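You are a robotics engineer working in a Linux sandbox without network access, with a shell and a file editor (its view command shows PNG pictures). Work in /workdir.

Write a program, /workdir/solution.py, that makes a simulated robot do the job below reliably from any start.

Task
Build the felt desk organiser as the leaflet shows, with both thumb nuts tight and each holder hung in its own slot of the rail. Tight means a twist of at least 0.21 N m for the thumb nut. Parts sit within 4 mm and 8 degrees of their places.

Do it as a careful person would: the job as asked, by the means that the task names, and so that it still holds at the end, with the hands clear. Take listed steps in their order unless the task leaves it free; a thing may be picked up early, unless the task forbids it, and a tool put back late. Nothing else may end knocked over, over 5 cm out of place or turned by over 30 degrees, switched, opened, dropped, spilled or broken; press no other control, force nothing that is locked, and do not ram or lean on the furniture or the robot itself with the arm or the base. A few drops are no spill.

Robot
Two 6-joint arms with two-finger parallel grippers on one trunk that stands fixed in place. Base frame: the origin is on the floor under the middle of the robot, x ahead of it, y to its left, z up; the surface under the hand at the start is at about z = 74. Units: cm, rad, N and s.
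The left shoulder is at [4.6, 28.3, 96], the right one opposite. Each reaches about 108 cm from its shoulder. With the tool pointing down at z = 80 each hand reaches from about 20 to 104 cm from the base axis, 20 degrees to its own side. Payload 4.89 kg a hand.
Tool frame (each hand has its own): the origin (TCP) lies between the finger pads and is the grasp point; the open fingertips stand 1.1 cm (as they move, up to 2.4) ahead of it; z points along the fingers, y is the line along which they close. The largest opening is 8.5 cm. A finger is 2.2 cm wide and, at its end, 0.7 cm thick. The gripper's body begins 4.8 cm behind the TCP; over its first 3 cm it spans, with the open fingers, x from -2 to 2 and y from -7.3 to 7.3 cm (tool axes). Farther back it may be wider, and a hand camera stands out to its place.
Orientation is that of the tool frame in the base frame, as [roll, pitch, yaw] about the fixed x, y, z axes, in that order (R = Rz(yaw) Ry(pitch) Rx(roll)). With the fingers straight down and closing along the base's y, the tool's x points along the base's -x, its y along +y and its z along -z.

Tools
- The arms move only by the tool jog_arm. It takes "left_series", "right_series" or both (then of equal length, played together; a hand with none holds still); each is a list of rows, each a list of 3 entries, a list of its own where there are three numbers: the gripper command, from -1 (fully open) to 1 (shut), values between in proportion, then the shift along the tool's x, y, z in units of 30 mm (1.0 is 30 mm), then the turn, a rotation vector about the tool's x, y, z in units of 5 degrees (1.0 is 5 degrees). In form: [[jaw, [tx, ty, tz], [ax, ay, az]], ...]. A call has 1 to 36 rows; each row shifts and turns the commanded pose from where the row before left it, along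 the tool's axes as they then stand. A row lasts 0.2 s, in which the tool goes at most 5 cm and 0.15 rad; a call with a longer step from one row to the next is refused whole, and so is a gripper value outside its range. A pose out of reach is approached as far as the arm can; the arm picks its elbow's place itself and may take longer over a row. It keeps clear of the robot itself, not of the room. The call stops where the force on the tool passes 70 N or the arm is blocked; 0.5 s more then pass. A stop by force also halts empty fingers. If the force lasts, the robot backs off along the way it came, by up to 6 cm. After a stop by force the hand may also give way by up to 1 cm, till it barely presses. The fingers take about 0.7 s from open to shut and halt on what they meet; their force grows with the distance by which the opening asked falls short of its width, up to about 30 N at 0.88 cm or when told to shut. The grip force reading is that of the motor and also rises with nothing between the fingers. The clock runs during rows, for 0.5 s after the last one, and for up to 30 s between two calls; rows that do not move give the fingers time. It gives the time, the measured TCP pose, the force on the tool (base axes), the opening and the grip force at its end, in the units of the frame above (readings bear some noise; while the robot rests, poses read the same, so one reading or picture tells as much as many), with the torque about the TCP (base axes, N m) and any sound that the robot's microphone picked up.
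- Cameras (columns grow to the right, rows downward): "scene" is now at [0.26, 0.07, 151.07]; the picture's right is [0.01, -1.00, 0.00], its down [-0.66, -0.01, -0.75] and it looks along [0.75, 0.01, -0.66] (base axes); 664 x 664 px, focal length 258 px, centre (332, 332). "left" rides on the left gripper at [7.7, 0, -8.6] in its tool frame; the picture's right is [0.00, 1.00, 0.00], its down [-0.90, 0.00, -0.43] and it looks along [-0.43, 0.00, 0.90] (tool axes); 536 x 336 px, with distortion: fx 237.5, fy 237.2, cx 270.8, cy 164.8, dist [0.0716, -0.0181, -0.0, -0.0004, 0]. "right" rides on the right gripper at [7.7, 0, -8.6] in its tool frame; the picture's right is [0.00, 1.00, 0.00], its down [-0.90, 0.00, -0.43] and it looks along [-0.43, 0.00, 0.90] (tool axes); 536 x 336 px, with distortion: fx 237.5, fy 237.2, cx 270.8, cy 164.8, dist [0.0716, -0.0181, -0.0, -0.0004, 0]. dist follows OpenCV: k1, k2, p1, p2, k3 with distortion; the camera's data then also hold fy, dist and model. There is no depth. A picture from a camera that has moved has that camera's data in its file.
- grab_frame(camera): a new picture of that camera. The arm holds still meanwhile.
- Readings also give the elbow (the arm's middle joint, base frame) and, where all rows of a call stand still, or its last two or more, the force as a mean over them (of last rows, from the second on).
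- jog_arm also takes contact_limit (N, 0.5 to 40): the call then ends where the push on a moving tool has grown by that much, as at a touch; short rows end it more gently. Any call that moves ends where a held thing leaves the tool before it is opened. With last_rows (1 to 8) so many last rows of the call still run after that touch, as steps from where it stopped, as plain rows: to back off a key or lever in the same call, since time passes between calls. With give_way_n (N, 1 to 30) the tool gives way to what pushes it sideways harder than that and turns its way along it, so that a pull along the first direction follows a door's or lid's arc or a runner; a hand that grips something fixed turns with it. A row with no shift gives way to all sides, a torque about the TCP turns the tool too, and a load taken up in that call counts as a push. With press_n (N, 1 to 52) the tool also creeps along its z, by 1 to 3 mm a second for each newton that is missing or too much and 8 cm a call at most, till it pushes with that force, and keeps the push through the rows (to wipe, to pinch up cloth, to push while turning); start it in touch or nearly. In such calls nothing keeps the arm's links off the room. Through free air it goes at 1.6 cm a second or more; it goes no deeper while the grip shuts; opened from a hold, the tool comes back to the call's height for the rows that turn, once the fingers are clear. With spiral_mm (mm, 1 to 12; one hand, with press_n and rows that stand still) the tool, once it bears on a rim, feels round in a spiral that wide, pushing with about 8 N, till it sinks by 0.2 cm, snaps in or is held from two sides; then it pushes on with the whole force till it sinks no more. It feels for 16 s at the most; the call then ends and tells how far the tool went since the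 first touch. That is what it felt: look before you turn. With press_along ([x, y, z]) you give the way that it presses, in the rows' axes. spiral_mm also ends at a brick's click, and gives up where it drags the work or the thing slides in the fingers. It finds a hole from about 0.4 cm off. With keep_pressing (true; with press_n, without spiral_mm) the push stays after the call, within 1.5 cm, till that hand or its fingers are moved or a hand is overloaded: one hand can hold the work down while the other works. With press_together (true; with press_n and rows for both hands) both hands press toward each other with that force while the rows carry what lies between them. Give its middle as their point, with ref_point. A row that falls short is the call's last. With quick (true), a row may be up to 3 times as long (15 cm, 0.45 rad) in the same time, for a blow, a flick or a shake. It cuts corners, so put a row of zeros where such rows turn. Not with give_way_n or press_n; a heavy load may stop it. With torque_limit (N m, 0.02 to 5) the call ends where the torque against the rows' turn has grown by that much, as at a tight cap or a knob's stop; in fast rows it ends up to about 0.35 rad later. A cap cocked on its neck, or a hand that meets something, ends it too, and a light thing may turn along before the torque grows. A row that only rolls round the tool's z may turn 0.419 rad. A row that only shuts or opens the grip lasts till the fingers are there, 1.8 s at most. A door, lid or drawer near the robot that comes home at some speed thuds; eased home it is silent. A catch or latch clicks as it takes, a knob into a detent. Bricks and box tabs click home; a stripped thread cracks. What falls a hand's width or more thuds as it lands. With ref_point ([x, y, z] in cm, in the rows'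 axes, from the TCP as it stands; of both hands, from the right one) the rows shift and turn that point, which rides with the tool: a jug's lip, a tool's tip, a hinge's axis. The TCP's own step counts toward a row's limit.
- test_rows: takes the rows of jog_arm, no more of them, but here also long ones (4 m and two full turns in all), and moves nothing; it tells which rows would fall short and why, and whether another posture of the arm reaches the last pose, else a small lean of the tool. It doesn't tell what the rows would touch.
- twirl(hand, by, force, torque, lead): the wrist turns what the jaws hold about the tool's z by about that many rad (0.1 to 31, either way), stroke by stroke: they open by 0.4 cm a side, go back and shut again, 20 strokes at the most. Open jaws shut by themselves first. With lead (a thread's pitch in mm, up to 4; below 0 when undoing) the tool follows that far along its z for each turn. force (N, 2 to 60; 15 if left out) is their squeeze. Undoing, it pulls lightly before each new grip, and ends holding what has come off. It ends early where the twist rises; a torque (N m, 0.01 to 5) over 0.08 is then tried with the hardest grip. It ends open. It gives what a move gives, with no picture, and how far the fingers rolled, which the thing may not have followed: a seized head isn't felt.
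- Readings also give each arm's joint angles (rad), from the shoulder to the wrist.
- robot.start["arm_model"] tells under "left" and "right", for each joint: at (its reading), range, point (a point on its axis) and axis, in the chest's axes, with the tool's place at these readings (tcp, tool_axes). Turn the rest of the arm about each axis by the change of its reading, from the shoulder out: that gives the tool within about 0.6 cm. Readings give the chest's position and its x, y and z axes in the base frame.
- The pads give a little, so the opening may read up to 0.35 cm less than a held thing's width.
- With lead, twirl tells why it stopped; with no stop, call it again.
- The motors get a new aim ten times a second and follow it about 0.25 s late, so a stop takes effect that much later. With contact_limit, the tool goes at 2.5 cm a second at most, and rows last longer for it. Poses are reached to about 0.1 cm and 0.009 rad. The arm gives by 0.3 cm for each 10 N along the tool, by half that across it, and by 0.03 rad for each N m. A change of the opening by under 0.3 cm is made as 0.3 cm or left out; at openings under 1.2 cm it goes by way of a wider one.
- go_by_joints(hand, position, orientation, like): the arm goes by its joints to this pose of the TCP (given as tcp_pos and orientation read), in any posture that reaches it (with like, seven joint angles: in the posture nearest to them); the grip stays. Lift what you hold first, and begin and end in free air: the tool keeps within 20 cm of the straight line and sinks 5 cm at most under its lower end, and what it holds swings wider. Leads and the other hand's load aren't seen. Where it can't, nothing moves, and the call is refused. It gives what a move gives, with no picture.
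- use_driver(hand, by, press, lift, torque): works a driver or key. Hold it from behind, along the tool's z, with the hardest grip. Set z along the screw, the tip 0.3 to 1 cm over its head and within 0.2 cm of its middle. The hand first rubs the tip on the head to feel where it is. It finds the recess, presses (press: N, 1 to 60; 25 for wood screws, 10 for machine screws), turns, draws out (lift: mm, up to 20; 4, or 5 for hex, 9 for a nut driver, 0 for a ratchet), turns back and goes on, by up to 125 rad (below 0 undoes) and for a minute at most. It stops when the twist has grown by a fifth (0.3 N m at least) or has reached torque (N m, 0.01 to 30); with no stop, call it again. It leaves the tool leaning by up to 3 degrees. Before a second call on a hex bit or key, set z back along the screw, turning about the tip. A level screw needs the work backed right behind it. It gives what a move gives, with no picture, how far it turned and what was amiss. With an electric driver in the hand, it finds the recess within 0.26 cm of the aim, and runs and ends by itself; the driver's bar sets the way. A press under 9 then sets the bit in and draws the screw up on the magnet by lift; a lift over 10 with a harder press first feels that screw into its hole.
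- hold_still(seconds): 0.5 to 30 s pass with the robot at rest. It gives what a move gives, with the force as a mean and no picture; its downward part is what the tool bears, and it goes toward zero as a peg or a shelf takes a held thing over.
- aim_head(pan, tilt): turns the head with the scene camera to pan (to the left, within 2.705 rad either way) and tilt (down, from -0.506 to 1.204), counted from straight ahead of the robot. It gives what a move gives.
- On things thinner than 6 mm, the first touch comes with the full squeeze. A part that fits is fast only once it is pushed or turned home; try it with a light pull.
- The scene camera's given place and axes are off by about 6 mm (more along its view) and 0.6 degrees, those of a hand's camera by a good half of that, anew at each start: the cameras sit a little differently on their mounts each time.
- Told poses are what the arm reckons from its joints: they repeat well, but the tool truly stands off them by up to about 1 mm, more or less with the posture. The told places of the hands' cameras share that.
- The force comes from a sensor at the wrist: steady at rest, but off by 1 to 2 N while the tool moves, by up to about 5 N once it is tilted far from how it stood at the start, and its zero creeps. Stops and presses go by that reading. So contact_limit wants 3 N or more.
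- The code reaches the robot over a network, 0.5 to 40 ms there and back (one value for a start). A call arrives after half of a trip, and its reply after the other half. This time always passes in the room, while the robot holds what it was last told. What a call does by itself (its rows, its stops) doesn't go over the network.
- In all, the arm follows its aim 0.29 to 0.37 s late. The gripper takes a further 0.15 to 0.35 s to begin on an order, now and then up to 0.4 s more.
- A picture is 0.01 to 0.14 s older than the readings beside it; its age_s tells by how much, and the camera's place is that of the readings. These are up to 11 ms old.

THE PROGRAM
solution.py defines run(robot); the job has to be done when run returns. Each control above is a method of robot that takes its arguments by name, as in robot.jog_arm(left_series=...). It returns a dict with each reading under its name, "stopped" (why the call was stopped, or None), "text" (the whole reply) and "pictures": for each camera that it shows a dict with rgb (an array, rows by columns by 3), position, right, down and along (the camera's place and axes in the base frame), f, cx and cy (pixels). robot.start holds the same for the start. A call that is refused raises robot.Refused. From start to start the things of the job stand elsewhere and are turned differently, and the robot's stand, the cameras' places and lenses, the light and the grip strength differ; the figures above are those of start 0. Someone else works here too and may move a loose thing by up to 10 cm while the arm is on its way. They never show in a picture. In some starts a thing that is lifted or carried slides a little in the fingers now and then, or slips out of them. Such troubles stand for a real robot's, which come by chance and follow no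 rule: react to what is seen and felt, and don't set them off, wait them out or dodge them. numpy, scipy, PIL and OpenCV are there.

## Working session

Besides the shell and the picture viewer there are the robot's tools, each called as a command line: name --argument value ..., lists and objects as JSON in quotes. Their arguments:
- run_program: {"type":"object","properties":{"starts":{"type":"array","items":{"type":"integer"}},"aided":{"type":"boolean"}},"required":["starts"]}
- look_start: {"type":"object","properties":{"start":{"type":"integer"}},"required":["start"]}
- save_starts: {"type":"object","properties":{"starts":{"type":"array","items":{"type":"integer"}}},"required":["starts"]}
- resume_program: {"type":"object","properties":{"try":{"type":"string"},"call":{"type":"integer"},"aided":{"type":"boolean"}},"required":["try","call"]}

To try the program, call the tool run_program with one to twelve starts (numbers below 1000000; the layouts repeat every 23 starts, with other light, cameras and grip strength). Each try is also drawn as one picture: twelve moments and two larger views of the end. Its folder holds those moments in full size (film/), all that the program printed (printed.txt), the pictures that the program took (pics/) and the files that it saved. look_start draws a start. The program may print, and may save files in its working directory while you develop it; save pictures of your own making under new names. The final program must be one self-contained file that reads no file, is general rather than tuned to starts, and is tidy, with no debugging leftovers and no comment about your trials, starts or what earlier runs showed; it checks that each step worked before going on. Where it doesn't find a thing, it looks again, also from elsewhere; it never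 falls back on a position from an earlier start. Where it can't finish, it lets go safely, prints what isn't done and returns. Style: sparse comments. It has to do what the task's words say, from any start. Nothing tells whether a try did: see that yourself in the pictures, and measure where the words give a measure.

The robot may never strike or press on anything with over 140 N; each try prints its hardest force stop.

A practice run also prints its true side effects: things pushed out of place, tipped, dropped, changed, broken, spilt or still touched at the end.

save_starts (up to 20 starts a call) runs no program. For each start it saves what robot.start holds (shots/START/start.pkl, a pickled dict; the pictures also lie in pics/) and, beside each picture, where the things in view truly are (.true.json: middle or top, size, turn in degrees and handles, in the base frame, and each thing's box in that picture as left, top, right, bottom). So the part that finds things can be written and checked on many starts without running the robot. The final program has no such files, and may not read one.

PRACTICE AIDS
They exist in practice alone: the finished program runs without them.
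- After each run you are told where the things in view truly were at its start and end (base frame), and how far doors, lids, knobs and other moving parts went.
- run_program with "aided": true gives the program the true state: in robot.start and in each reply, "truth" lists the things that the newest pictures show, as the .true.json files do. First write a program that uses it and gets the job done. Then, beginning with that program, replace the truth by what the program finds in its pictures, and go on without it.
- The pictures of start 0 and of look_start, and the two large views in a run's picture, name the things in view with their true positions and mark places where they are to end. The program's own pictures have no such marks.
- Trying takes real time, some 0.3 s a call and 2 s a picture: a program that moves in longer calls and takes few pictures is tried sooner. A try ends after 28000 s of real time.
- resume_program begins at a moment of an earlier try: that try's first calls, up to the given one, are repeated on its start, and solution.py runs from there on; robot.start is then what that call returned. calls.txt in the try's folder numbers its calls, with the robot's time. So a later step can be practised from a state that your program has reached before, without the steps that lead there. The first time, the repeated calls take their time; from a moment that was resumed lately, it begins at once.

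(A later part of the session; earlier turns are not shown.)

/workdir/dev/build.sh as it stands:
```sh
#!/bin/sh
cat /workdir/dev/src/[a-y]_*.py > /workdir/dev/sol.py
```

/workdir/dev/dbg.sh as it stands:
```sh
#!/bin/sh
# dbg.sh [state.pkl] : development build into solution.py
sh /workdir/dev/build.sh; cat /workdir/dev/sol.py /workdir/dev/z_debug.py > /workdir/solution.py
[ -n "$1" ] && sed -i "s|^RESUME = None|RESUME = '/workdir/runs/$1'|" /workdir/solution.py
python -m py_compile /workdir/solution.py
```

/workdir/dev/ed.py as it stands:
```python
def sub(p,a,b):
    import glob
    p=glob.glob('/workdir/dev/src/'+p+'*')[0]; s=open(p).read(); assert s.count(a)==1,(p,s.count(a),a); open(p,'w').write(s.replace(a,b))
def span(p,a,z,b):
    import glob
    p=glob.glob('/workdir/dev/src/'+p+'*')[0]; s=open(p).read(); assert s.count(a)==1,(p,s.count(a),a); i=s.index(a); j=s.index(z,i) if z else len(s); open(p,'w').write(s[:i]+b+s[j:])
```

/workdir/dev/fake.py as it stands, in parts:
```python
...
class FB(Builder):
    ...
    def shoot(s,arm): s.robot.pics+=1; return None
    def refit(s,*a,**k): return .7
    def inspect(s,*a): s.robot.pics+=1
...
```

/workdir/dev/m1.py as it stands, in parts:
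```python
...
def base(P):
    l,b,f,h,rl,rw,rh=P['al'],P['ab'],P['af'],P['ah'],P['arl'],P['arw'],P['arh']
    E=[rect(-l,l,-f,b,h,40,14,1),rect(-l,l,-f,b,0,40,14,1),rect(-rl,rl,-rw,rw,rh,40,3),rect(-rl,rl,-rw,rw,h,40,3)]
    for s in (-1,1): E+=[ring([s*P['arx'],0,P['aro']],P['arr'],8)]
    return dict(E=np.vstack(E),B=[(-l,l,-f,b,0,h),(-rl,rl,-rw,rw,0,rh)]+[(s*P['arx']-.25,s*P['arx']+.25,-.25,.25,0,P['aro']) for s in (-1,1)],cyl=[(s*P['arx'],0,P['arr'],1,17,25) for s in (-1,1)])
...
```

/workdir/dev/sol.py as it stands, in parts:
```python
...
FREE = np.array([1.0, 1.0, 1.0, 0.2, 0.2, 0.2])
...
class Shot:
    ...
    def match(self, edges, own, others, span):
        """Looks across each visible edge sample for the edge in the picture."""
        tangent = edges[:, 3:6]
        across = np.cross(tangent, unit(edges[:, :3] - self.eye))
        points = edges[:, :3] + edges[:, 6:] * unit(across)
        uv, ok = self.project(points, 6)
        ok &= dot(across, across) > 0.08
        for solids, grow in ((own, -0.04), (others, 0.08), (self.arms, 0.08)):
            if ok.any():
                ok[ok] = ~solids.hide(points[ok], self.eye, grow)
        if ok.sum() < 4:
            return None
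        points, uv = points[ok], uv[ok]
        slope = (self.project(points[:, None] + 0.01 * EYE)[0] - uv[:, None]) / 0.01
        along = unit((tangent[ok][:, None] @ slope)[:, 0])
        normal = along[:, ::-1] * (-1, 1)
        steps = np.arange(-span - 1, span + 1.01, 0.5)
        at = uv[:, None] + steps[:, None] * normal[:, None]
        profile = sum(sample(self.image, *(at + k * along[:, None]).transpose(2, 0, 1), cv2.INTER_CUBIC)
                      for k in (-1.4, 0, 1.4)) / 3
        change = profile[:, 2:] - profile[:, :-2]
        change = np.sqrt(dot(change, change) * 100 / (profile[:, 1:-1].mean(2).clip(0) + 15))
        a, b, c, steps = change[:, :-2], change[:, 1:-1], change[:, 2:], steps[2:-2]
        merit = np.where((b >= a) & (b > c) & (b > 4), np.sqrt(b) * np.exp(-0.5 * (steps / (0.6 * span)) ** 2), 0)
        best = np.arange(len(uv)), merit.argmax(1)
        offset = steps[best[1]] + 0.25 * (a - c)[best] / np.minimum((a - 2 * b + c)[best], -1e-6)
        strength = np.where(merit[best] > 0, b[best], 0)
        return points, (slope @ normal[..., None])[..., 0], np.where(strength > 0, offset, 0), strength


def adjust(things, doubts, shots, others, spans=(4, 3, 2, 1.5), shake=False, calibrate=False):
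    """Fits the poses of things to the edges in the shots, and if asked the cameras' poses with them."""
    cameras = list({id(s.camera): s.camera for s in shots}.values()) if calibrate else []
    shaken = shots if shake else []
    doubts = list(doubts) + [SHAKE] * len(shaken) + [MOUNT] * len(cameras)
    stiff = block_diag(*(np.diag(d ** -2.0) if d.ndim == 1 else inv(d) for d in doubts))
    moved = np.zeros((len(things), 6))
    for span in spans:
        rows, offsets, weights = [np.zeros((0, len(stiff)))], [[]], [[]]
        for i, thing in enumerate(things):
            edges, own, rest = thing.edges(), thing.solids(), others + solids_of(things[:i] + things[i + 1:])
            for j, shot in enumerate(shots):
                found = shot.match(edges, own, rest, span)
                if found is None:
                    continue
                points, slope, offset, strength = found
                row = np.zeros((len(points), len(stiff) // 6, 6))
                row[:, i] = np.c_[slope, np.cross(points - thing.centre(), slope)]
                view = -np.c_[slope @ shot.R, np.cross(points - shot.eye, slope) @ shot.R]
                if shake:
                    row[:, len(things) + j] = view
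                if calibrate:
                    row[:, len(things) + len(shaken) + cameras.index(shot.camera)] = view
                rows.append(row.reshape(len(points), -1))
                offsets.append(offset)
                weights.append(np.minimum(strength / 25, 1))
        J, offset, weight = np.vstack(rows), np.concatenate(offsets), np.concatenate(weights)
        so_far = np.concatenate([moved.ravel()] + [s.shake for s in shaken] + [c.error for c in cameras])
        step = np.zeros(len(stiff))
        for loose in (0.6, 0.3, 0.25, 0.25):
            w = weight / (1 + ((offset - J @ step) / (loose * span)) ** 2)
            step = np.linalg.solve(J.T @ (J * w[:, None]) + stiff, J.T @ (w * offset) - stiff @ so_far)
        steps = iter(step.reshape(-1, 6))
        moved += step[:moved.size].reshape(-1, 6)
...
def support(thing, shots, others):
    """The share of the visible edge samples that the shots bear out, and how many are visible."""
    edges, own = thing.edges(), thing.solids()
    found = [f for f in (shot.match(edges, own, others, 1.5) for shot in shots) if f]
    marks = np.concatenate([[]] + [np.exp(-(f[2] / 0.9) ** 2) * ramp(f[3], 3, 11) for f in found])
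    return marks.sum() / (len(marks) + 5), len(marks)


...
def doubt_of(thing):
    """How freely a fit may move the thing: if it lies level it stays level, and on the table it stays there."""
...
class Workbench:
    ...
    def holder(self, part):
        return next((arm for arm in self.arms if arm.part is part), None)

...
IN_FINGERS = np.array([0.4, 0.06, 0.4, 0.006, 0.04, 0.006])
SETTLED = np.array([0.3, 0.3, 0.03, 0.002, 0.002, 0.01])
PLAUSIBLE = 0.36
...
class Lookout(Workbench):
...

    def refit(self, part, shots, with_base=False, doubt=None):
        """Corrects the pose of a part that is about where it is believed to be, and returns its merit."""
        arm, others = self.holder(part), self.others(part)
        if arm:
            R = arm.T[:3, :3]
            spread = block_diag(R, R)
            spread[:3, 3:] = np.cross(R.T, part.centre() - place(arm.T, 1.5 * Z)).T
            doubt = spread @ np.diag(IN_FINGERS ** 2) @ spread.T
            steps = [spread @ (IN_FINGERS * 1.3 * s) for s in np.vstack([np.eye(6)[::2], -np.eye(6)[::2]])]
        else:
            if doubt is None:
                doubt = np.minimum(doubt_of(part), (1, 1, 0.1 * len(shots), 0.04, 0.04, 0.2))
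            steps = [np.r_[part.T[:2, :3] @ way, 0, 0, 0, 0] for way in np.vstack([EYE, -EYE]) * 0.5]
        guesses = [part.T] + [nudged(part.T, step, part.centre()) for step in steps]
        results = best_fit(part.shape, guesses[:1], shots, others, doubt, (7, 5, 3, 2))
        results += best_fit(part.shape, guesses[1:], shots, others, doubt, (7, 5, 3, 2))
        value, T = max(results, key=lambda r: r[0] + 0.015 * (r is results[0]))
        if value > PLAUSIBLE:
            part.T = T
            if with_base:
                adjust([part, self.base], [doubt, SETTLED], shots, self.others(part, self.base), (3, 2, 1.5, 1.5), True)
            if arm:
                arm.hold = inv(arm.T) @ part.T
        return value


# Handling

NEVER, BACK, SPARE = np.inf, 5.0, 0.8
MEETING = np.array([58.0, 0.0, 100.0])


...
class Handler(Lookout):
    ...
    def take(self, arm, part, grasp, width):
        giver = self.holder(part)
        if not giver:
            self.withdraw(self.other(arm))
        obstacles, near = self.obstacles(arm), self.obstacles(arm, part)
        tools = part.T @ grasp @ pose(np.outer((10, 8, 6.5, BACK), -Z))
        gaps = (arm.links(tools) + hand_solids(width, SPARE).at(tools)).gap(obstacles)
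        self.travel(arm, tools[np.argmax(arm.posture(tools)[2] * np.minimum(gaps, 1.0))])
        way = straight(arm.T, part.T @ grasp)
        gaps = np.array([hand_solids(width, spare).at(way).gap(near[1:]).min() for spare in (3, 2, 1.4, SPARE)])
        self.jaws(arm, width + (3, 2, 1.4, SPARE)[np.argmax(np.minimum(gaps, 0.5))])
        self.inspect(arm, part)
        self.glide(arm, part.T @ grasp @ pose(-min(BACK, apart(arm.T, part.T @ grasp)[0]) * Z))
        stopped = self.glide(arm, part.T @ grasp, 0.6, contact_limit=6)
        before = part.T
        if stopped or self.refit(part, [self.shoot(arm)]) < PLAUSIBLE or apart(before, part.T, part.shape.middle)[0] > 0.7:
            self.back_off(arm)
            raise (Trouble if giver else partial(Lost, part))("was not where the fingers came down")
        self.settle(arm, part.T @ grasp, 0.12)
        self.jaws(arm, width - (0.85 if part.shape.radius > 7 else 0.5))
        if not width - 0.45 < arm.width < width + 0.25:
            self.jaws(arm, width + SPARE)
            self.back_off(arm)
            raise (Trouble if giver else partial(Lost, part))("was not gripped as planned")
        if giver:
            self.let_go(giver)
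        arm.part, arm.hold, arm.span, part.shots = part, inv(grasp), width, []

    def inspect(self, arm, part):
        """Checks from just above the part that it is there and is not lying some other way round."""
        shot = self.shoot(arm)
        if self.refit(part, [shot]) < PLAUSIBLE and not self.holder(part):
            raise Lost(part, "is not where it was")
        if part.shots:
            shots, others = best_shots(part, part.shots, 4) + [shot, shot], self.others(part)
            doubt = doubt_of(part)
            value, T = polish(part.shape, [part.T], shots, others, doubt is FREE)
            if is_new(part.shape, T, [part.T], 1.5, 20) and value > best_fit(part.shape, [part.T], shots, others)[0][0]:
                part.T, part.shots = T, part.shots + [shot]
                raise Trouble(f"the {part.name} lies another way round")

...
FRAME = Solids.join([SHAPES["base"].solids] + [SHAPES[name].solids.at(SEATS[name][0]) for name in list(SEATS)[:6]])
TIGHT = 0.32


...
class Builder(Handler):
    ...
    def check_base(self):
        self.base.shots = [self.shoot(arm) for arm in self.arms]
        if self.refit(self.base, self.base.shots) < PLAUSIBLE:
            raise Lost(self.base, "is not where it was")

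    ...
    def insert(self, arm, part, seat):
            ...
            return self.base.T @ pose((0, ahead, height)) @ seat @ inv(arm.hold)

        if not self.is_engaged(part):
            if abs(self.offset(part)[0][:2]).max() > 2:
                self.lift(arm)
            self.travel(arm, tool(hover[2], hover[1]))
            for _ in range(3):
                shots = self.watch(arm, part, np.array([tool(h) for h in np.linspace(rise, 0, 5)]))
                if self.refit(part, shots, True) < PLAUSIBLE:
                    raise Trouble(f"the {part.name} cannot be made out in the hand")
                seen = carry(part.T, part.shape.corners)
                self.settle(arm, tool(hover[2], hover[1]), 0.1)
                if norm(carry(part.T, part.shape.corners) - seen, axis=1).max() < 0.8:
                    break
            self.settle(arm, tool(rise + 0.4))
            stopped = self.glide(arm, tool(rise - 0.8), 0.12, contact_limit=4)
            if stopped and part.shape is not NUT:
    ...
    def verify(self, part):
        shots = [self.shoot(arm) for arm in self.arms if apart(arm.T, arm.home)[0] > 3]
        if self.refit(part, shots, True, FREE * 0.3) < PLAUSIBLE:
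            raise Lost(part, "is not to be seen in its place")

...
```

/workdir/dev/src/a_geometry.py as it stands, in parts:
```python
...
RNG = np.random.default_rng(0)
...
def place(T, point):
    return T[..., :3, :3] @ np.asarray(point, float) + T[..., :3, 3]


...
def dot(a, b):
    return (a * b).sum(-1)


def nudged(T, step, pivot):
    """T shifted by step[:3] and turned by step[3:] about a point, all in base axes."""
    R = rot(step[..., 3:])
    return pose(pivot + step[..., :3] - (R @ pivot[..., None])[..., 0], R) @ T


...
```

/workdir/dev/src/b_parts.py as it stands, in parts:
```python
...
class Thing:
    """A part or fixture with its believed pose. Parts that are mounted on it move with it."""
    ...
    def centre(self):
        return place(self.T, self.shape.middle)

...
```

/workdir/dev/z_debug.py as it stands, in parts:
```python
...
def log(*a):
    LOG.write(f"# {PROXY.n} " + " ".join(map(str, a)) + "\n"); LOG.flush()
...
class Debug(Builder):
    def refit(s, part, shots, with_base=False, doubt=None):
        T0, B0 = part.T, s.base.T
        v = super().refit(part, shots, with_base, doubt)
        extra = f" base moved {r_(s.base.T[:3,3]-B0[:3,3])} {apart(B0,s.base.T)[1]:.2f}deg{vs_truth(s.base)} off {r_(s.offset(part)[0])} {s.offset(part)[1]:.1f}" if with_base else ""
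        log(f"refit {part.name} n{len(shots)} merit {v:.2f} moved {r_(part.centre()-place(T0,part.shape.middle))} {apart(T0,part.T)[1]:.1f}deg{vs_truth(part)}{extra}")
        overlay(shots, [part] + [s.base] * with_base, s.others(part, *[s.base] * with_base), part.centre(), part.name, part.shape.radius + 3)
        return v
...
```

View /workdir/view/a.png

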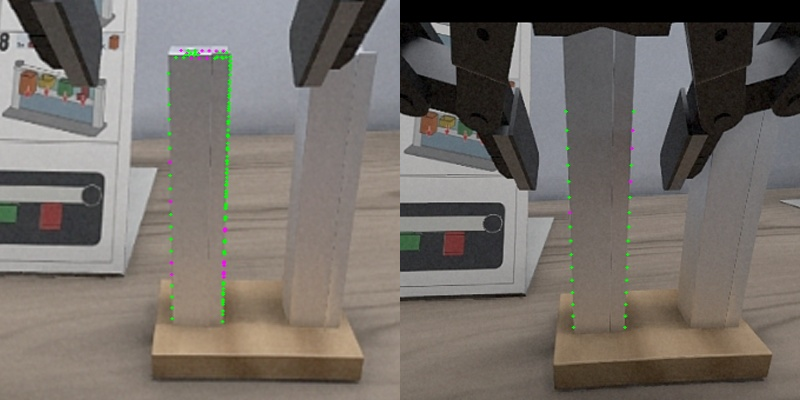

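```bash
cd /workdir/dev; python - <<'E'
from ed import *
sub('c_',"np.where(strength > 0, offset, 0), strength\n","np.where(strength > 0, offset, 0), strength, uv, normal\n")
sub('c_','''def adjust(things, doubts, shots, others, spans=(4, 3, 2, 1.5), shake=False, calibrate=False):''','''def trust(uv, normal):
    """Weights for edge samples: their errors go together, and edges that run side by side get mixed up."""
    across, along = ((uv @ way.T - dot(uv, way)).T for way in (normal, normal[:, ::-1] * (-1, 1)))
    mixed = (abs(normal @ normal.T) > 0.98) & (abs(along) < 6) & (abs(across) > 0.35) & (abs(across) < 2.6)
    weights = np.where(mixed.any(1), 0.12, 1.0)
    return weights * min(1, 50 / weights.sum())


def adjust(things, doubts, shots, others, spans, shake=False, calibrate=False, careful=False):''')
sub('c_',"points, slope, offset, strength = found","points, slope, offset, strength, uv, normal = found")
sub('c_',"weights.append(np.minimum(strength / 25, 1))","weights.append(np.minimum(strength / 25, 1) * (trust(uv, normal) if careful else 1))")
span('e_',"    def refit(self",None,'''    def refit(self, part, shots, with_base=False, doubt=None):
        """Corrects the pose of a part that is about where it is believed to be; tells whether it was seen."""
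        arm, others, shape = self.holder(part), self.others(part), part.shape
        spread = np.eye(6)
        if arm:
            R, doubt = arm.T[:3, :3], IN_FINGERS
            spread = block_diag(R, R)
            spread[:3, 3:] = np.cross(R.T, part.centre() - place(arm.T, 1.5 * Z)).T
        elif doubt is None:
            doubt = np.minimum(doubt_of(part), (0.15, 0.15, 0.06, *[0.1 / max(shape.radius, 5)] * 3))
        best = 0.0, part.T
        for looseness, count in ((1, 1), (3, 12)):
            for i in range(count):
                trial = Thing("", shape, nudged(part.T, spread @ (doubt * RNG.normal(size=6) * (i > 0) * 2), part.centre()))
                adjust([trial], [spread @ np.diag((doubt * looseness) ** 2) @ spread.T], shots, others,
                       (7, 5, 3, 2, 2), careful=True)
                value = support(trial, shots, others)[0] - 0.02 * looseness
                best = max(best, (value, trial.T), key=lambda option: option[0])
            if best[0] > 0.66:
                break
        self.seen = best[0]
        if best[0] < PLAUSIBLE:
            return False
        part.T = best[1]
        if with_base:
            adjust([part, self.base], [spread @ np.diag(doubt ** 2) @ spread.T, SETTLED], shots,
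                   self.others(part, self.base), (4, 3, 2, 1.5, 1.5), shake=True, careful=True)
        if arm:
            arm.hold = inv(arm.T) @ part.T
        return True
''')
sub('f_',"self.refit(part, [self.shoot(arm)]) < PLAUSIBLE or","not self.refit(part, [self.shoot(arm)]) or")
sub('f_',"self.refit(part, [shot]) < PLAUSIBLE and","not self.refit(part, [shot]) and")
sub('g_',"self.refit(self.base, self.base.shots) < PLAUSIBLE","not self.refit(self.base, self.base.shots, doubt=SETTLED)")
sub('g_',"self.refit(part, shots, True) < PLAUSIBLE","not self.refit(part, shots, True)")
sub('g_',"self.refit(part, shots, True, FREE * 0.3) < PLAUSIBLE","not self.refit(part, shots, True, RELEASED)")
sub('g_',"TIGHT = 0.32\n","RELEASED = np.array([0.2, 0.2, 0.3, 0.02, 0.02, 0.02])\nTIGHT = 0.32\n")
E
sed -i 's/merit {v:.2f} moved/seen {s.seen:.2f} moved/' z_debug.py; sed -i 's/def refit(s,\*a,\*\*k): return .7/def refit(s,*a,**k): return True/' fake.py
sh dbg.sh 011_start0/st_0061.pkl
```

```text
(no output)
```

resume_program --try "011_start0" --call 61 --aided true

```text
start 0: the program ran to its end; ended at 446 s after 183 calls; force stops 0; side effects: org post1 is still touched; picture: runs/013_start0/film.png
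truly, at the start (base frame, cm): organiser base middle [88.2, -3.3, 83.0], turned -99.0 degrees; grooved post middle [94.9, -28.8, 83.4], turned -97.0 degrees; grooved post middle [94.1, -35.3, 83.4], turned -97.0 degrees; wide felt panel middle [87.8, 37.0, 78.4], turned 3.0 degrees; narrow felt panel middle [88.0, 32.6, 77.3], turned 3.0 degrees; slotted rail middle [88.2, 27.7, 76.0], turned 3.0 degrees; top bar middle [78.8, 20.4, 74.5], turned 0.0 degrees; pen cup middle [77.5, -34.7, 77.7], turned -103.0 degrees; clip dish middle [70.0, 12.1, 75.6], turned 168.0 degrees; marker pocket middle [67.9, -16.9, 76.7], turned 174.0 degrees; cable hook middle [69.3, 3.2, 76.5], turned -14.0 degrees; thumb nut middle [63.9, -31.2, 74.8], turned 176.0 degrees; thumb nut middle [73.2, -5.2, 74.8], turned 82.0 degrees; peg holder middle [94.5, -31.9, 76.0], turned -97.0 degrees; slotted holder middle [88.0, 32.6, 75.1], turned -87.0 degrees
truly, at the end (base frame, cm): organiser base middle [79.4, -1.2, 83.0], turned -90.0 degrees; grooved post middle [81.2, 13.8, 82.5], turned -91.0 degrees; grooved post middle [81.3, -16.4, 100.9], turned -91.0 degrees; wide felt panel middle [87.8, 37.0, 78.4], turned 3.0 degrees; narrow felt panel middle [88.0, 32.6, 77.3], turned 3.0 degrees; slotted rail middle [88.2, 27.7, 76.0], turned 3.0 degrees; top bar middle [78.8, 20.4, 74.5], turned 0.0 degrees; pen cup middle [70.9, -27.8, 77.7], turned -106.0 degrees; clip dish middle [70.0, 12.1, 75.6], turned 168.0 degrees; marker pocket middle [67.9, -16.9, 76.7], turned 174.0 degrees; cable hook middle [69.3, 3.2, 76.5], turned -14.0 degrees; thumb nut middle [63.9, -31.2, 74.8], turned 176.0 degrees; thumb nut middle [66.0, -6.6, 74.8], turned -176.0 degrees; peg holder middle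 [94.5, -31.9, 76.0], turned -97.0 degrees; leaflet middle [113.5, -5.0, 87.3], turned -99.0 degrees
129 the second post was not gripped as planned
180 the second post did not go in
190 the second post did not go in
196 the second post did not go in
206 the second post did not go in
215 the second post did not go in
224 the second post did not go in
235 the second post did not go in
244 the second post did not go in
244 too many attempts
calls 244 clock 446 wall 376 cpu 16
```

```bash
cd /workdir/runs/013_start0; cat > /workdir/tools/lg.sh <<'E'
#!/bin/sh
# lg.sh run from to [grep]
awk -v a=$2 -v b=$3 '{n=($1=="#")?$2:$1; if (n+0>=a && n+0<=b || $1=="TWIRL" && p) {print; p=1} else p=0}' /workdir/runs/$1/log.txt | sed 's/<module>\///; s/stopped in row/row/; s/(left hand)//; s/(right hand)//; s/: the force on the tool changed by as much as was asked.*/ limit/; s/, /,/g; s/close_ups\///' | grep -E "${4:-.}" | grep -v "look_from\|withdraw" | cut -c1-230
E
cat > /workdir/tools/ov.py <<'E'
import sys,glob,cv2,numpy as np
run=sys.argv[1]; ims=[cv2.imread(f) for n in sys.argv[2:] for f in sorted(glob.glob(f'/workdir/runs/{run}/ov_{int(n):04d}_*'))]
t=[im[:,i:i+400] for im in ims for i in range(0,im.shape[1],400)]; c=3 if len(t) in(3,5,6,9) else min(4,len(t))
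while len(t)%c: t.append(t[0]*0)
cv2.imwrite('/workdir/view/a.png',np.vstack([np.hstack(t[i:i+c]) for i in range(0,len(t),c)]))
E
chmod +x /workdir/tools/lg.sh; /workdir/tools/lg.sh 013_start0 61 190
```

```text
# 61 plan first post right mount cost 2.8 tool z[0.7,-0.08,-0.71] x[-0.7,0.08,-0.71] at [0.4,-1.8,10.3]
  63 t156 take/travel r p[86.06,-27.75,93.2] F[-1.1,1.3,-1.5] M[-0.11,-0.27,-0.03] w4.0
  64 t157 take/jaws r p[86.06,-27.75,93.2] F[-0.9,1.5,-1.5] M[-0.13,-0.24,-0.06] w5.8
# 65 refit first post n1 seen 0.68 moved [-0.01,-0.06,0.09] 2.8deg err[0.01,-0.06,0.11] yaw-99.2/-97.0 tilt0.0/0
  66 t159 take/glide r p[89.64,-28.01,89.73] F[-0.3,2.0,-1.4] M[-0.18,-0.16,-0.12] w5.8
  67 t162 take/glide r p[93.19,-28.63,86.18] F[-0.3,1.6,-0.9] M[-0.13,-0.13,-0.06] w5.8
# 68 refit first post n1 seen 0.72 moved [-0.02,0.0,0.0] 0.0deg err[-0.01,-0.06,0.11] yaw-99.2/-97.0 tilt0.0/0
  69 t164 take/jaws r p[93.18,-28.62,86.2] F[0.0,1.6,-0.8] M[-0.12,-0.08,-0.06] w2.81
  70 t166 insert/lift/glide r p[93.12,-28.59,89.64] F[-0.4,1.5,-2.9] M[-0.14,-0.16,-0.08] w2.81
  71 t172 insert/travel r p[79.49,14.01,103.63] F[-1.1,1.6,-2.7] M[-0.13,-0.25,-0.07] w2.81
# 76 refit first post n3 seen 0.83 moved [-0.04,0.05,-0.04] 0.6deg err[-0.03,0.07,-0.0] yaw-90.1/-90.0 tilt0.6/0 base moved [-0.24,-0.07,-0.01] 0.30deg err[-0.2,-0.02,0.04] yaw-90.4/-90.0 tilt0.0/0 off [-0.16,0.1,18.44] 0.6
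  77 t180 insert/settle/glide r p[79.4,13.95,103.67] F[-0.4,1.6,-1.8] M[-0.12,-0.11,-0.08] w2.81
  78 t181 insert/settle/glide r p[79.35,13.8,102.7] F[-0.4,2.1,-2.5] M[-0.15,-0.15,-0.12] w2.81
  79 t182 insert/settle/glide r p[79.37,13.86,102.79] F[-0.4,1.6,-2.7] M[-0.12,-0.15,-0.05] w2.81
  80 t183 insert/settle/glide r p[79.4,13.92,102.71] F[-0.9,2.0,-2.3] M[-0.15,-0.17,-0.13] w2.81
  81 t183 insert/settle/glide r p[79.3,13.82,102.78] F[-0.8,1.7,-2.1] M[-0.11,-0.16,-0.11] w2.81
  82 t187 insert/glide r p[79.39,13.77,101.52] F[-0.8,1.7,-2.2] M[-0.11,-0.15,-0.07] w2.81
  83 t195 insert/glide r p[79.43,13.8,87.86] F[2.8,2.0,-0.6] M[-0.14,-0.03,-0.1] w2.81
  84 t198 insert/glide r p[79.44,13.85,85.61] F[-0.5,1.4,-2.5] M[-0.08,-0.15,-0.05] w2.81
  85 t200 insert/glide r p[79.41,13.83,85.29] F[2.4,1.6,4.8] M[-0.21,-0.27,-0.05] w2.81
  86 t202 insert/let_go/jaws r p[79.41,13.83,85.29] F[-0.2,1.5,-1.3] M[-0.12,-0.14,-0.05] w3.64
  87 t204 let_go/back_off/glide r p[75.73,13.85,88.36] F[-0.6,1.3,-1.4] M[-0.09,-0.2,-0.06] w3.64
# 89 refit first post n2 seen 0.80 moved [-0.08,-0.03,-0.15] 0.8deg err[-0.05,0.04,-0.03] yaw-90.3/-91.0 tilt0.3/0 base moved [0.12,-0.03,0.01] 0.10deg err[-0.08,-0.05,0.06] yaw-90.3/-90.0 tilt0.0/0 off [0.04,-0.11,0.0] 0.3
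# 89 plan second post right mount cost 2.9 tool z[0.05,0.5,-0.87] x[0.09,0.86,0.5] at [1.6,0.0,10.8]
  91 t215 take/travel r p[93.68,-41.38,95.37] F[0.0,-0.1,-1.6] M[0.14,-0.03,0.03] w3.64
  92 t216 take/jaws r p[93.69,-41.38,95.29] F[1.1,-0.9,-1.3] M[0.22,0.12,0.1] w5.24
# 93 refit second post n1 seen 0.77 moved [-0.02,-0.05,-0.0] 0.3deg err[0.05,-0.03,-0.0] yaw-96.5/-97.0 tilt0.0/0
  94 t218 take/glide r p[93.7,-39.0,90.87] F[-0.4,-0.7,-0.5] M[0.15,-0.07,-0.02] w5.24
  95 t221 take/glide r p[94.05,-36.5,86.51] F[1.3,-0.8,-0.5] M[0.15,0.16,0.12] w5.24
# 96 refit second post n1 seen 0.63 moved [0.03,-0.06,0.02] 0.2deg err[0.09,-0.1,0.02] yaw-96.7/-97.0 tilt0.0/0
  97 t223 take/jaws r p[94.05,-36.5,86.49] F[0.6,-0.2,-0.4] M[0.08,0.09,0.07] w2.2
  98 t225 insert/lift/glide r p[94.03,-36.48,90.49] F[0.6,-1.5,-2.6] M[0.28,0.08,0.06] w2.2
  99 t233 insert/travel r p[80.54,-15.45,105.59] F[-0.3,1.7,-1.3] M[-0.2,-0.04,0.05] w2.2
  100 t234 insert/travel r p[81.25,-15.16,104.14] F[-0.1,1.7,-1.7] M[-0.23,-0.03,0.01] w2.2
# 101 refit second post n1 seen 0.62 moved [-0.04,0.95,-0.16] 7.5deg err[-0.01,0.9,0.06] yaw89.2/90.0 tilt7.7/2 base moved [0.12,-0.0,0.0] 0.06deg err[0.05,-0.05,0.06] yaw-90.4/-90.0 tilt0.0/0 off [-1.02,-0.01,18.41] 7.7
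  102 t236 insert/settle/glide r p[81.23,-15.81,104.07] F[-0.2,2.2,-1.5] M[-0.24,0.0,0.01] w2.2
  103 t237 insert/settle/glide r p[81.23,-15.69,104.21] F[0.2,1.1,-1.2] M[-0.09,0.03,-0.01] w2.2
# 104 refit second post n1 seen 0.57 moved [-0.13,0.49,0.05] 4.1deg err[-0.14,1.42,-0.06] yaw90.1/90.0 tilt3.9/6 base moved [0.01,0.0,-0.0] 0.03deg err[0.05,-0.05,0.06] yaw-90.4/-90.0 tilt0.0/0 off [-0.54,-0.16,18.59] 4.0
  105 t239 insert/settle/glide r p[81.32,-16.02,104.1] F[0.3,1.7,-1.7] M[-0.2,0.02,-0.02] w2.2
  106 t240 insert/settle/glide r p[81.25,-16.02,104.06] F[-0.1,1.8,-1.3] M[-0.18,-0.01,0.0] w2.2
# 107 refit second post n1 seen 0.64 moved [0.01,0.01,0.04] 0.1deg err[-0.14,1.38,-0.14] yaw89.6/89.0 tilt0.1/10 base moved [-0.04,-0.0,-0.0] 0.06deg err[0.01,-0.05,0.06] yaw-90.4/-90.0 tilt0.0/0 off [-0.0,0.0,18.5] 0.1
  108 t241 insert/settle/glide r p[81.27,-16.06,103.18] F[0.2,2.2,-0.7] M[-0.13,0.03,-0.02] w2.2
  109 t242 insert/settle/glide r p[81.27,-16.06,103.16] F[0.1,2.4,-1.3] M[-0.24,0.0,0.0] w2.2
  110 t243 insert/settle/glide r p[81.22,-16.05,103.2] F[-0.2,1.5,-1.3] M[-0.14,-0.01,0.0] w2.2
  111 t244 insert/settle/glide r p[81.26,-15.96,103.19] F[0.3,1.9,-2.0] M[-0.24,0.03,-0.02] w2.2
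  112 t248 insert/glide r p[81.3,-16.03,101.98] F[0.2,2.0,-0.9] M[-0.16,0.04,-0.01] w2.2
  113 t255 insert/glide r p[81.19,-16.36,88.31] F[0.2,-6.1,2.9] M[-0.24,0.13,-0.06] w2.2
  114 t258 insert/glide r p[81.21,-16.35,85.99] F[-0.5,-4.1,0.5] M[-0.32,0.17,-0.04] w2.2
  115 t260 insert/glide r p[81.26,-16.37,85.72] F[0.4,1.3,1.0] M[-0.26,0.06,-0.03] w2.2 STOP row 7  limit
  116 t261 insert/let_go/jaws r p[81.26,-16.37,85.72] F[0.2,2.2,0.5] M[-0.19,0.02,-0.01] w2.96
  117 t263 let_go/back_off/glide r p[81.2,-13.03,89.43] F[0.6,2.0,0.6] M[-0.14,0.07,-0.07] w2.96
# 118 refit second post n1 seen 0.37 moved [0.1,0.07,-0.18] 1.0deg err[-0.12,10.67,7.04] yaw88.9/89.0 tilt1.2/90 base moved [-0.03,0.11,0.0] 0.14deg err[-0.02,0.05,0.06] yaw-90.3/-90.0 tilt0.0/0 off [0.42,0.12,-0.02] 1.5
# 118 plan second post left mount cost 1.7 tool z[0.5,-0.03,-0.87] x[-0.87,0.01,-0.5] at [0.4,0.9,10.1]
  120 t273 take/travel l p[75.36,-16.36,93.59] F[-1.4,0.3,0.3] M[-0.06,-0.14,0.02] w8.53
  121 t275 take/jaws l p[75.34,-16.35,93.61] F[-1.5,0.2,-0.3] M[-0.04,-0.21,0.04] w5.84
# 122 refit second post n1 seen 0.63 moved [0.11,-0.98,0.01] 2.1deg err[-0.01,9.68,7.05] yaw87.8/89.0 tilt1.2/90
  123 t277 take/glide l p[77.8,-17.58,89.16] F[-1.0,0.0,-0.6] M[-0.03,-0.15,0.06] w5.84
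  124 t280 take/glide l p[80.41,-17.66,84.94] F[-1.5,-0.5,0.2] M[0.04,-0.17,0.08] w5.84
# 125 refit second post n1 seen 0.56 moved [0.37,0.01,0.07] 3.0deg err[0.36,9.69,7.12] yaw90.6/89.0 tilt2.3/90
  126 t281 take/settle/glide l p[80.67,-17.75,84.93] F[-0.8,-0.2,0.0] M[-0.01,-0.09,0.05] w5.84
  127 t283 take/jaws l p[80.71,-17.47,84.96] F[-2.8,6.8,0.3] M[0.22,-0.13,0.12] w2.08
  128 t285 take/jaws l p[80.71,-17.4,84.96] F[-0.9,-0.7,0.0] M[0.05,-0.11,0.09] w3.64
  129 t288 take/back_off/glide l p[78.03,-17.82,89.15] F[-1.2,-0.3,-0.4] M[0.0,-0.17,0.05] w3.64
# 129 PRINT the second post was not gripped as planned
# 143 confirm second post True leaning False at [81.4,-27.5,75.4] merit 0.71 err[0.02,-0.06,-0.04] yaw-66.3/89.0 tilt90.0/90
# 143 plan second post right set down cost 6.6 tool z[0.0,-0.0,-1.0] x[-0.01,-1.0,0.0] at [-0.9,0.0,8.5]
  144 t320 take/travel r p[81.46,-26.58,86.57] F[0.2,0.4,-1.3] M[-0.06,0.02,-0.01] w8.53
  145 t321 take/jaws r p[81.45,-26.57,86.56] F[0.5,0.5,-1.2] M[-0.07,0.06,0.0] w5.24
# 146 refit second post n1 seen 0.76 moved [-0.01,0.06,0.04] 0.0deg err[0.01,-0.0,0.0] yaw87.2/89.0 tilt90.0/90
  147 t323 take/glide r p[81.42,-26.58,81.74] F[0.5,0.1,-0.5] M[-0.02,0.06,0.01] w5.24
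  148 t326 take/glide r p[81.48,-26.57,76.7] F[0.2,0.9,-0.2] M[-0.12,0.02,0.0] w5.24
# 149 refit second post n1 seen 0.54 moved [0.02,-0.05,0.0] 0.0deg err[0.03,-0.05,0.0] yaw-91.8/89.0 tilt90.0/90
  150 t328 take/jaws r p[81.48,-26.57,76.7] F[0.3,1.0,0.0] M[-0.09,0.04,0.01] w2.2
  151 t333 lift/glide r p[81.46,-26.57,85.72] F[0.1,0.6,-2.1] M[-0.09,0.01,0.01] w2.2
  152 t341 set_down/travel r p[85.52,-46.39,88.75] F[0.4,0.8,-2.2] M[-0.13,0.07,0.0] w2.2
  153 t342 set_down/travel r p[85.49,-46.27,78.76] F[0.4,0.9,-1.4] M[-0.14,0.05,0.03] w2.2
# 154 refit second post n1 seen 0.77 moved [0.03,-0.01,0.16] 0.1deg err[0.02,-0.03,0.11] yaw175.6/-34.0 tilt90.0/90
  155 t344 set_down/glide r p[85.45,-46.37,77.05] F[-0.1,0.8,-1.8] M[-0.13,-0.02,0.01] w2.2
  156 t346 set_down/glide r p[85.48,-46.38,76.7] F[0.3,0.8,-0.3] M[-0.14,0.05,0.0] w2.2 STOP row 9  limit
  157 t348 set_down/let_go/jaws r p[85.47,-46.38,76.7] F[0.2,0.3,-0.5] M[-0.05,0.04,0.0] w3.04
  158 t350 let_go/back_off/glide r p[85.44,-46.36,81.72] F[0.5,0.5,-1.3] M[-0.07,0.07,0.0] w3.04
# 158 plan second post right mount cost 2.4 tool z[-0.0,0.71,-0.71] x[-0.0,0.71,0.71] at [-1.0,0.0,9.8]
  159 t353 take/travel r p[85.49,-54.83,83.95] F[0.1,-0.2,-1.6] M[0.2,0.02,0.0] w3.04
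  160 t355 take/jaws r p[85.49,-54.83,83.92] F[0.1,0.4,-1.5] M[0.13,0.02,0.01] w5.24
# 161 refit second post n1 seen 0.66 moved [0.01,-0.0,0.0] 0.1deg err[0.13,-0.04,0.0] yaw92.4/-89.0 tilt90.0/90
  162 t356 take/glide r p[85.58,-51.3,80.4] F[1.6,-0.7,-0.6] M[0.15,0.16,0.16] w5.24
  163 t360 take/glide r p[85.59,-47.71,76.81] F[0.8,-1.4,-1.6] M[0.34,0.08,0.1] w5.24
# 164 refit second post n1 seen 0.66 moved [-0.02,0.02,0.0] 0.1deg err[0.11,-0.02,0.0] yaw93.7/-89.0 tilt90.0/90
  165 t361 take/jaws r p[85.59,-47.72,76.83] F[1.0,-1.3,-1.6] M[0.38,0.1,0.06] w2.2
  166 t363 insert/lift/glide r p[85.55,-47.65,78.27] F[1.0,-0.3,-1.9] M[0.11,0.11,0.11] w2.2
  167 t371 insert/travel r p[81.92,-21.64,104.0] F[0.3,-0.3,-2.9] M[0.18,-0.03,0.04] w2.2
  168 t373 insert/travel r p[81.32,-17.83,103.24] F[0.9,-0.4,-2.0] M[0.11,0.1,0.1] w2.2
# 173 refit second post n3 seen 0.56 moved [0.01,0.15,-0.04] 0.2deg err[0.02,0.08,-0.02] yaw89.5/-91.0 tilt0.3/180 base moved [0.02,0.04,-0.01] 0.10deg err[0.01,0.1,0.05] yaw-90.4/-90.0 tilt0.1/0 off [0.05,0.14,18.53] 0.3
  174 t380 insert/settle/glide r p[81.21,-17.83,103.21] F[1.1,-0.7,-2.4] M[0.2,0.13,0.12] w2.2
  175 t382 insert/settle/glide r p[81.12,-17.9,102.24] F[-0.1,-0.5,-1.8] M[0.11,-0.02,0.0] w2.2
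  176 t383 insert/settle/glide r p[81.21,-17.86,102.33] F[0.1,-0.4,-1.6] M[0.08,0.01,0.02] w2.2
  177 t384 insert/settle/glide r p[81.09,-17.83,102.3] F[1.0,-0.6,-1.9] M[0.14,0.1,0.11] w2.2
  178 t384 insert/settle/glide r p[81.23,-17.95,102.27] F[0.3,-0.5,-2.4] M[0.18,0.05,0.04] w2.2
  179 t387 insert/glide r p[81.16,-17.93,101.93] F[1.7,0.3,-1.0] M[0.15,0.08,0.12] w2.2 STOP row 8  limit
  180 t388 insert/glide r p[81.19,-17.9,103.2] F[1.0,-0.2,-2.6] M[0.18,0.11,0.11] w2.2
# 180 PRINT the second post did not go in
# 180 plan second post right mount cost 0.9 tool z[0.0,0.71,-0.7] x[-0.01,-0.7,-0.71] at [-1.2,0.0,9.9]
# 183 refit second post n3 seen 0.56 moved [-0.02,0.01,-0.0] 0.1deg err[0.08,0.13,-0.04] yaw89.5/-91.0 tilt0.5/180 base moved [0.01,0.01,-0.01] 0.04deg err[0.03,0.1,0.04] yaw-90.4/-90.0 tilt0.1/0 off [0.01,-0.03,18.53] 0.4
  184 t390 insert/settle/glide r p[81.19,-17.89,103.18] F[0.8,-0.2,-2.9] M[0.2,0.08,0.09] w2.2
  185 t391 insert/settle/glide r p[81.28,-17.87,102.25] F[1.3,0.4,-2.4] M[0.09,0.14,0.15] w2.2
  186 t392 insert/settle/glide r p[81.17,-17.86,102.33] F[1.2,-0.3,-2.1] M[0.12,0.13,0.14] w2.2
  187 t393 insert/settle/glide r p[81.18,-17.86,102.29] F[1.1,-0.5,-2.0] M[0.13,0.11,0.12] w2.2
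  188 t394 insert/settle/glide r p[81.17,-17.97,102.24] F[1.0,-0.4,-1.8] M[0.12,0.11,0.11] w2.2
  189 t396 insert/glide r p[81.21,-17.95,101.95] F[1.2,0.3,-1.0] M[0.17,0.1,0.11] w2.2 STOP row 8  limit
  190 t397 insert/glide r p[81.22,-17.82,103.15] F[0.9,-0.8,-3.1] M[0.26,0.08,0.08] w2.2
# 190 PRINT the second post did not go in
# 190 plan second post right mount cost 0.9 tool z[0.0,0.71,-0.7] x[-0.01,-0.7,-0.71] at [-1.2,-0.0,9.9]
```

```bash
cd /workdir; ls; ls dev dev/src tools runs; wc -l dev/src/*; cat dev/build.sh dev/dbg.sh
```

```text
__pycache__
dev
pics
runs
shots
solution.py
start0
tools
view
dev:
ba.py
build.sh
col.py
data.py
dbg.sh
dv.py
ed.py
expl.py
f1.txt
f2.txt
fake.py
fall.sh
kin.py
lib0.py
m1.py
m2.py
meas.py
sol.py
src
survey_old.py
t2.py
t3.py
t4.py
t5.py
tsurvey.py
z_debug.py

dev/src:
a_geometry.py
b_parts.py
c_vision.py
d_motion.py
e_looking.py
f_handling.py
g_building.py

runs:
003_start0
004_start0
005_start0
006_start0
006_start1
006_start13
006_start14
006_start16
006_start18
006_start2
006_start20
006_start22
006_start4
006_start6
006_start8
007_start1
007_start10
007_start11
007_start12
007_start17
007_start18
007_start21
007_start3
007_start5
007_start7
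008_start0
009_start0
010_start0
011_start0
012_start0
013_start0

tools:
crop.py
lg.sh
lst.py
mont.py
ov.py
  170 dev/src/a_geometry.py
  265 dev/src/b_parts.py
  455 dev/src/c_vision.py
  214 dev/src/d_motion.py
  215 dev/src/e_looking.py
  254 dev/src/f_handling.py
  278 dev/src/g_building.py
 1851 total
#!/bin/sh
cat /workdir/dev/src/[a-y]_*.py > /workdir/dev/sol.py
#!/bin/sh
# dbg.sh [state.pkl] : development build into solution.py
sh /workdir/dev/build.sh; cat /workdir/dev/sol.py /workdir/dev/z_debug.py > /workdir/solution.py
[ -n "$1" ] && sed -i "s|^RESUME = None|RESUME = '/workdir/runs/$1'|" /workdir/solution.py
python -m py_compile /workdir/solution.py
```

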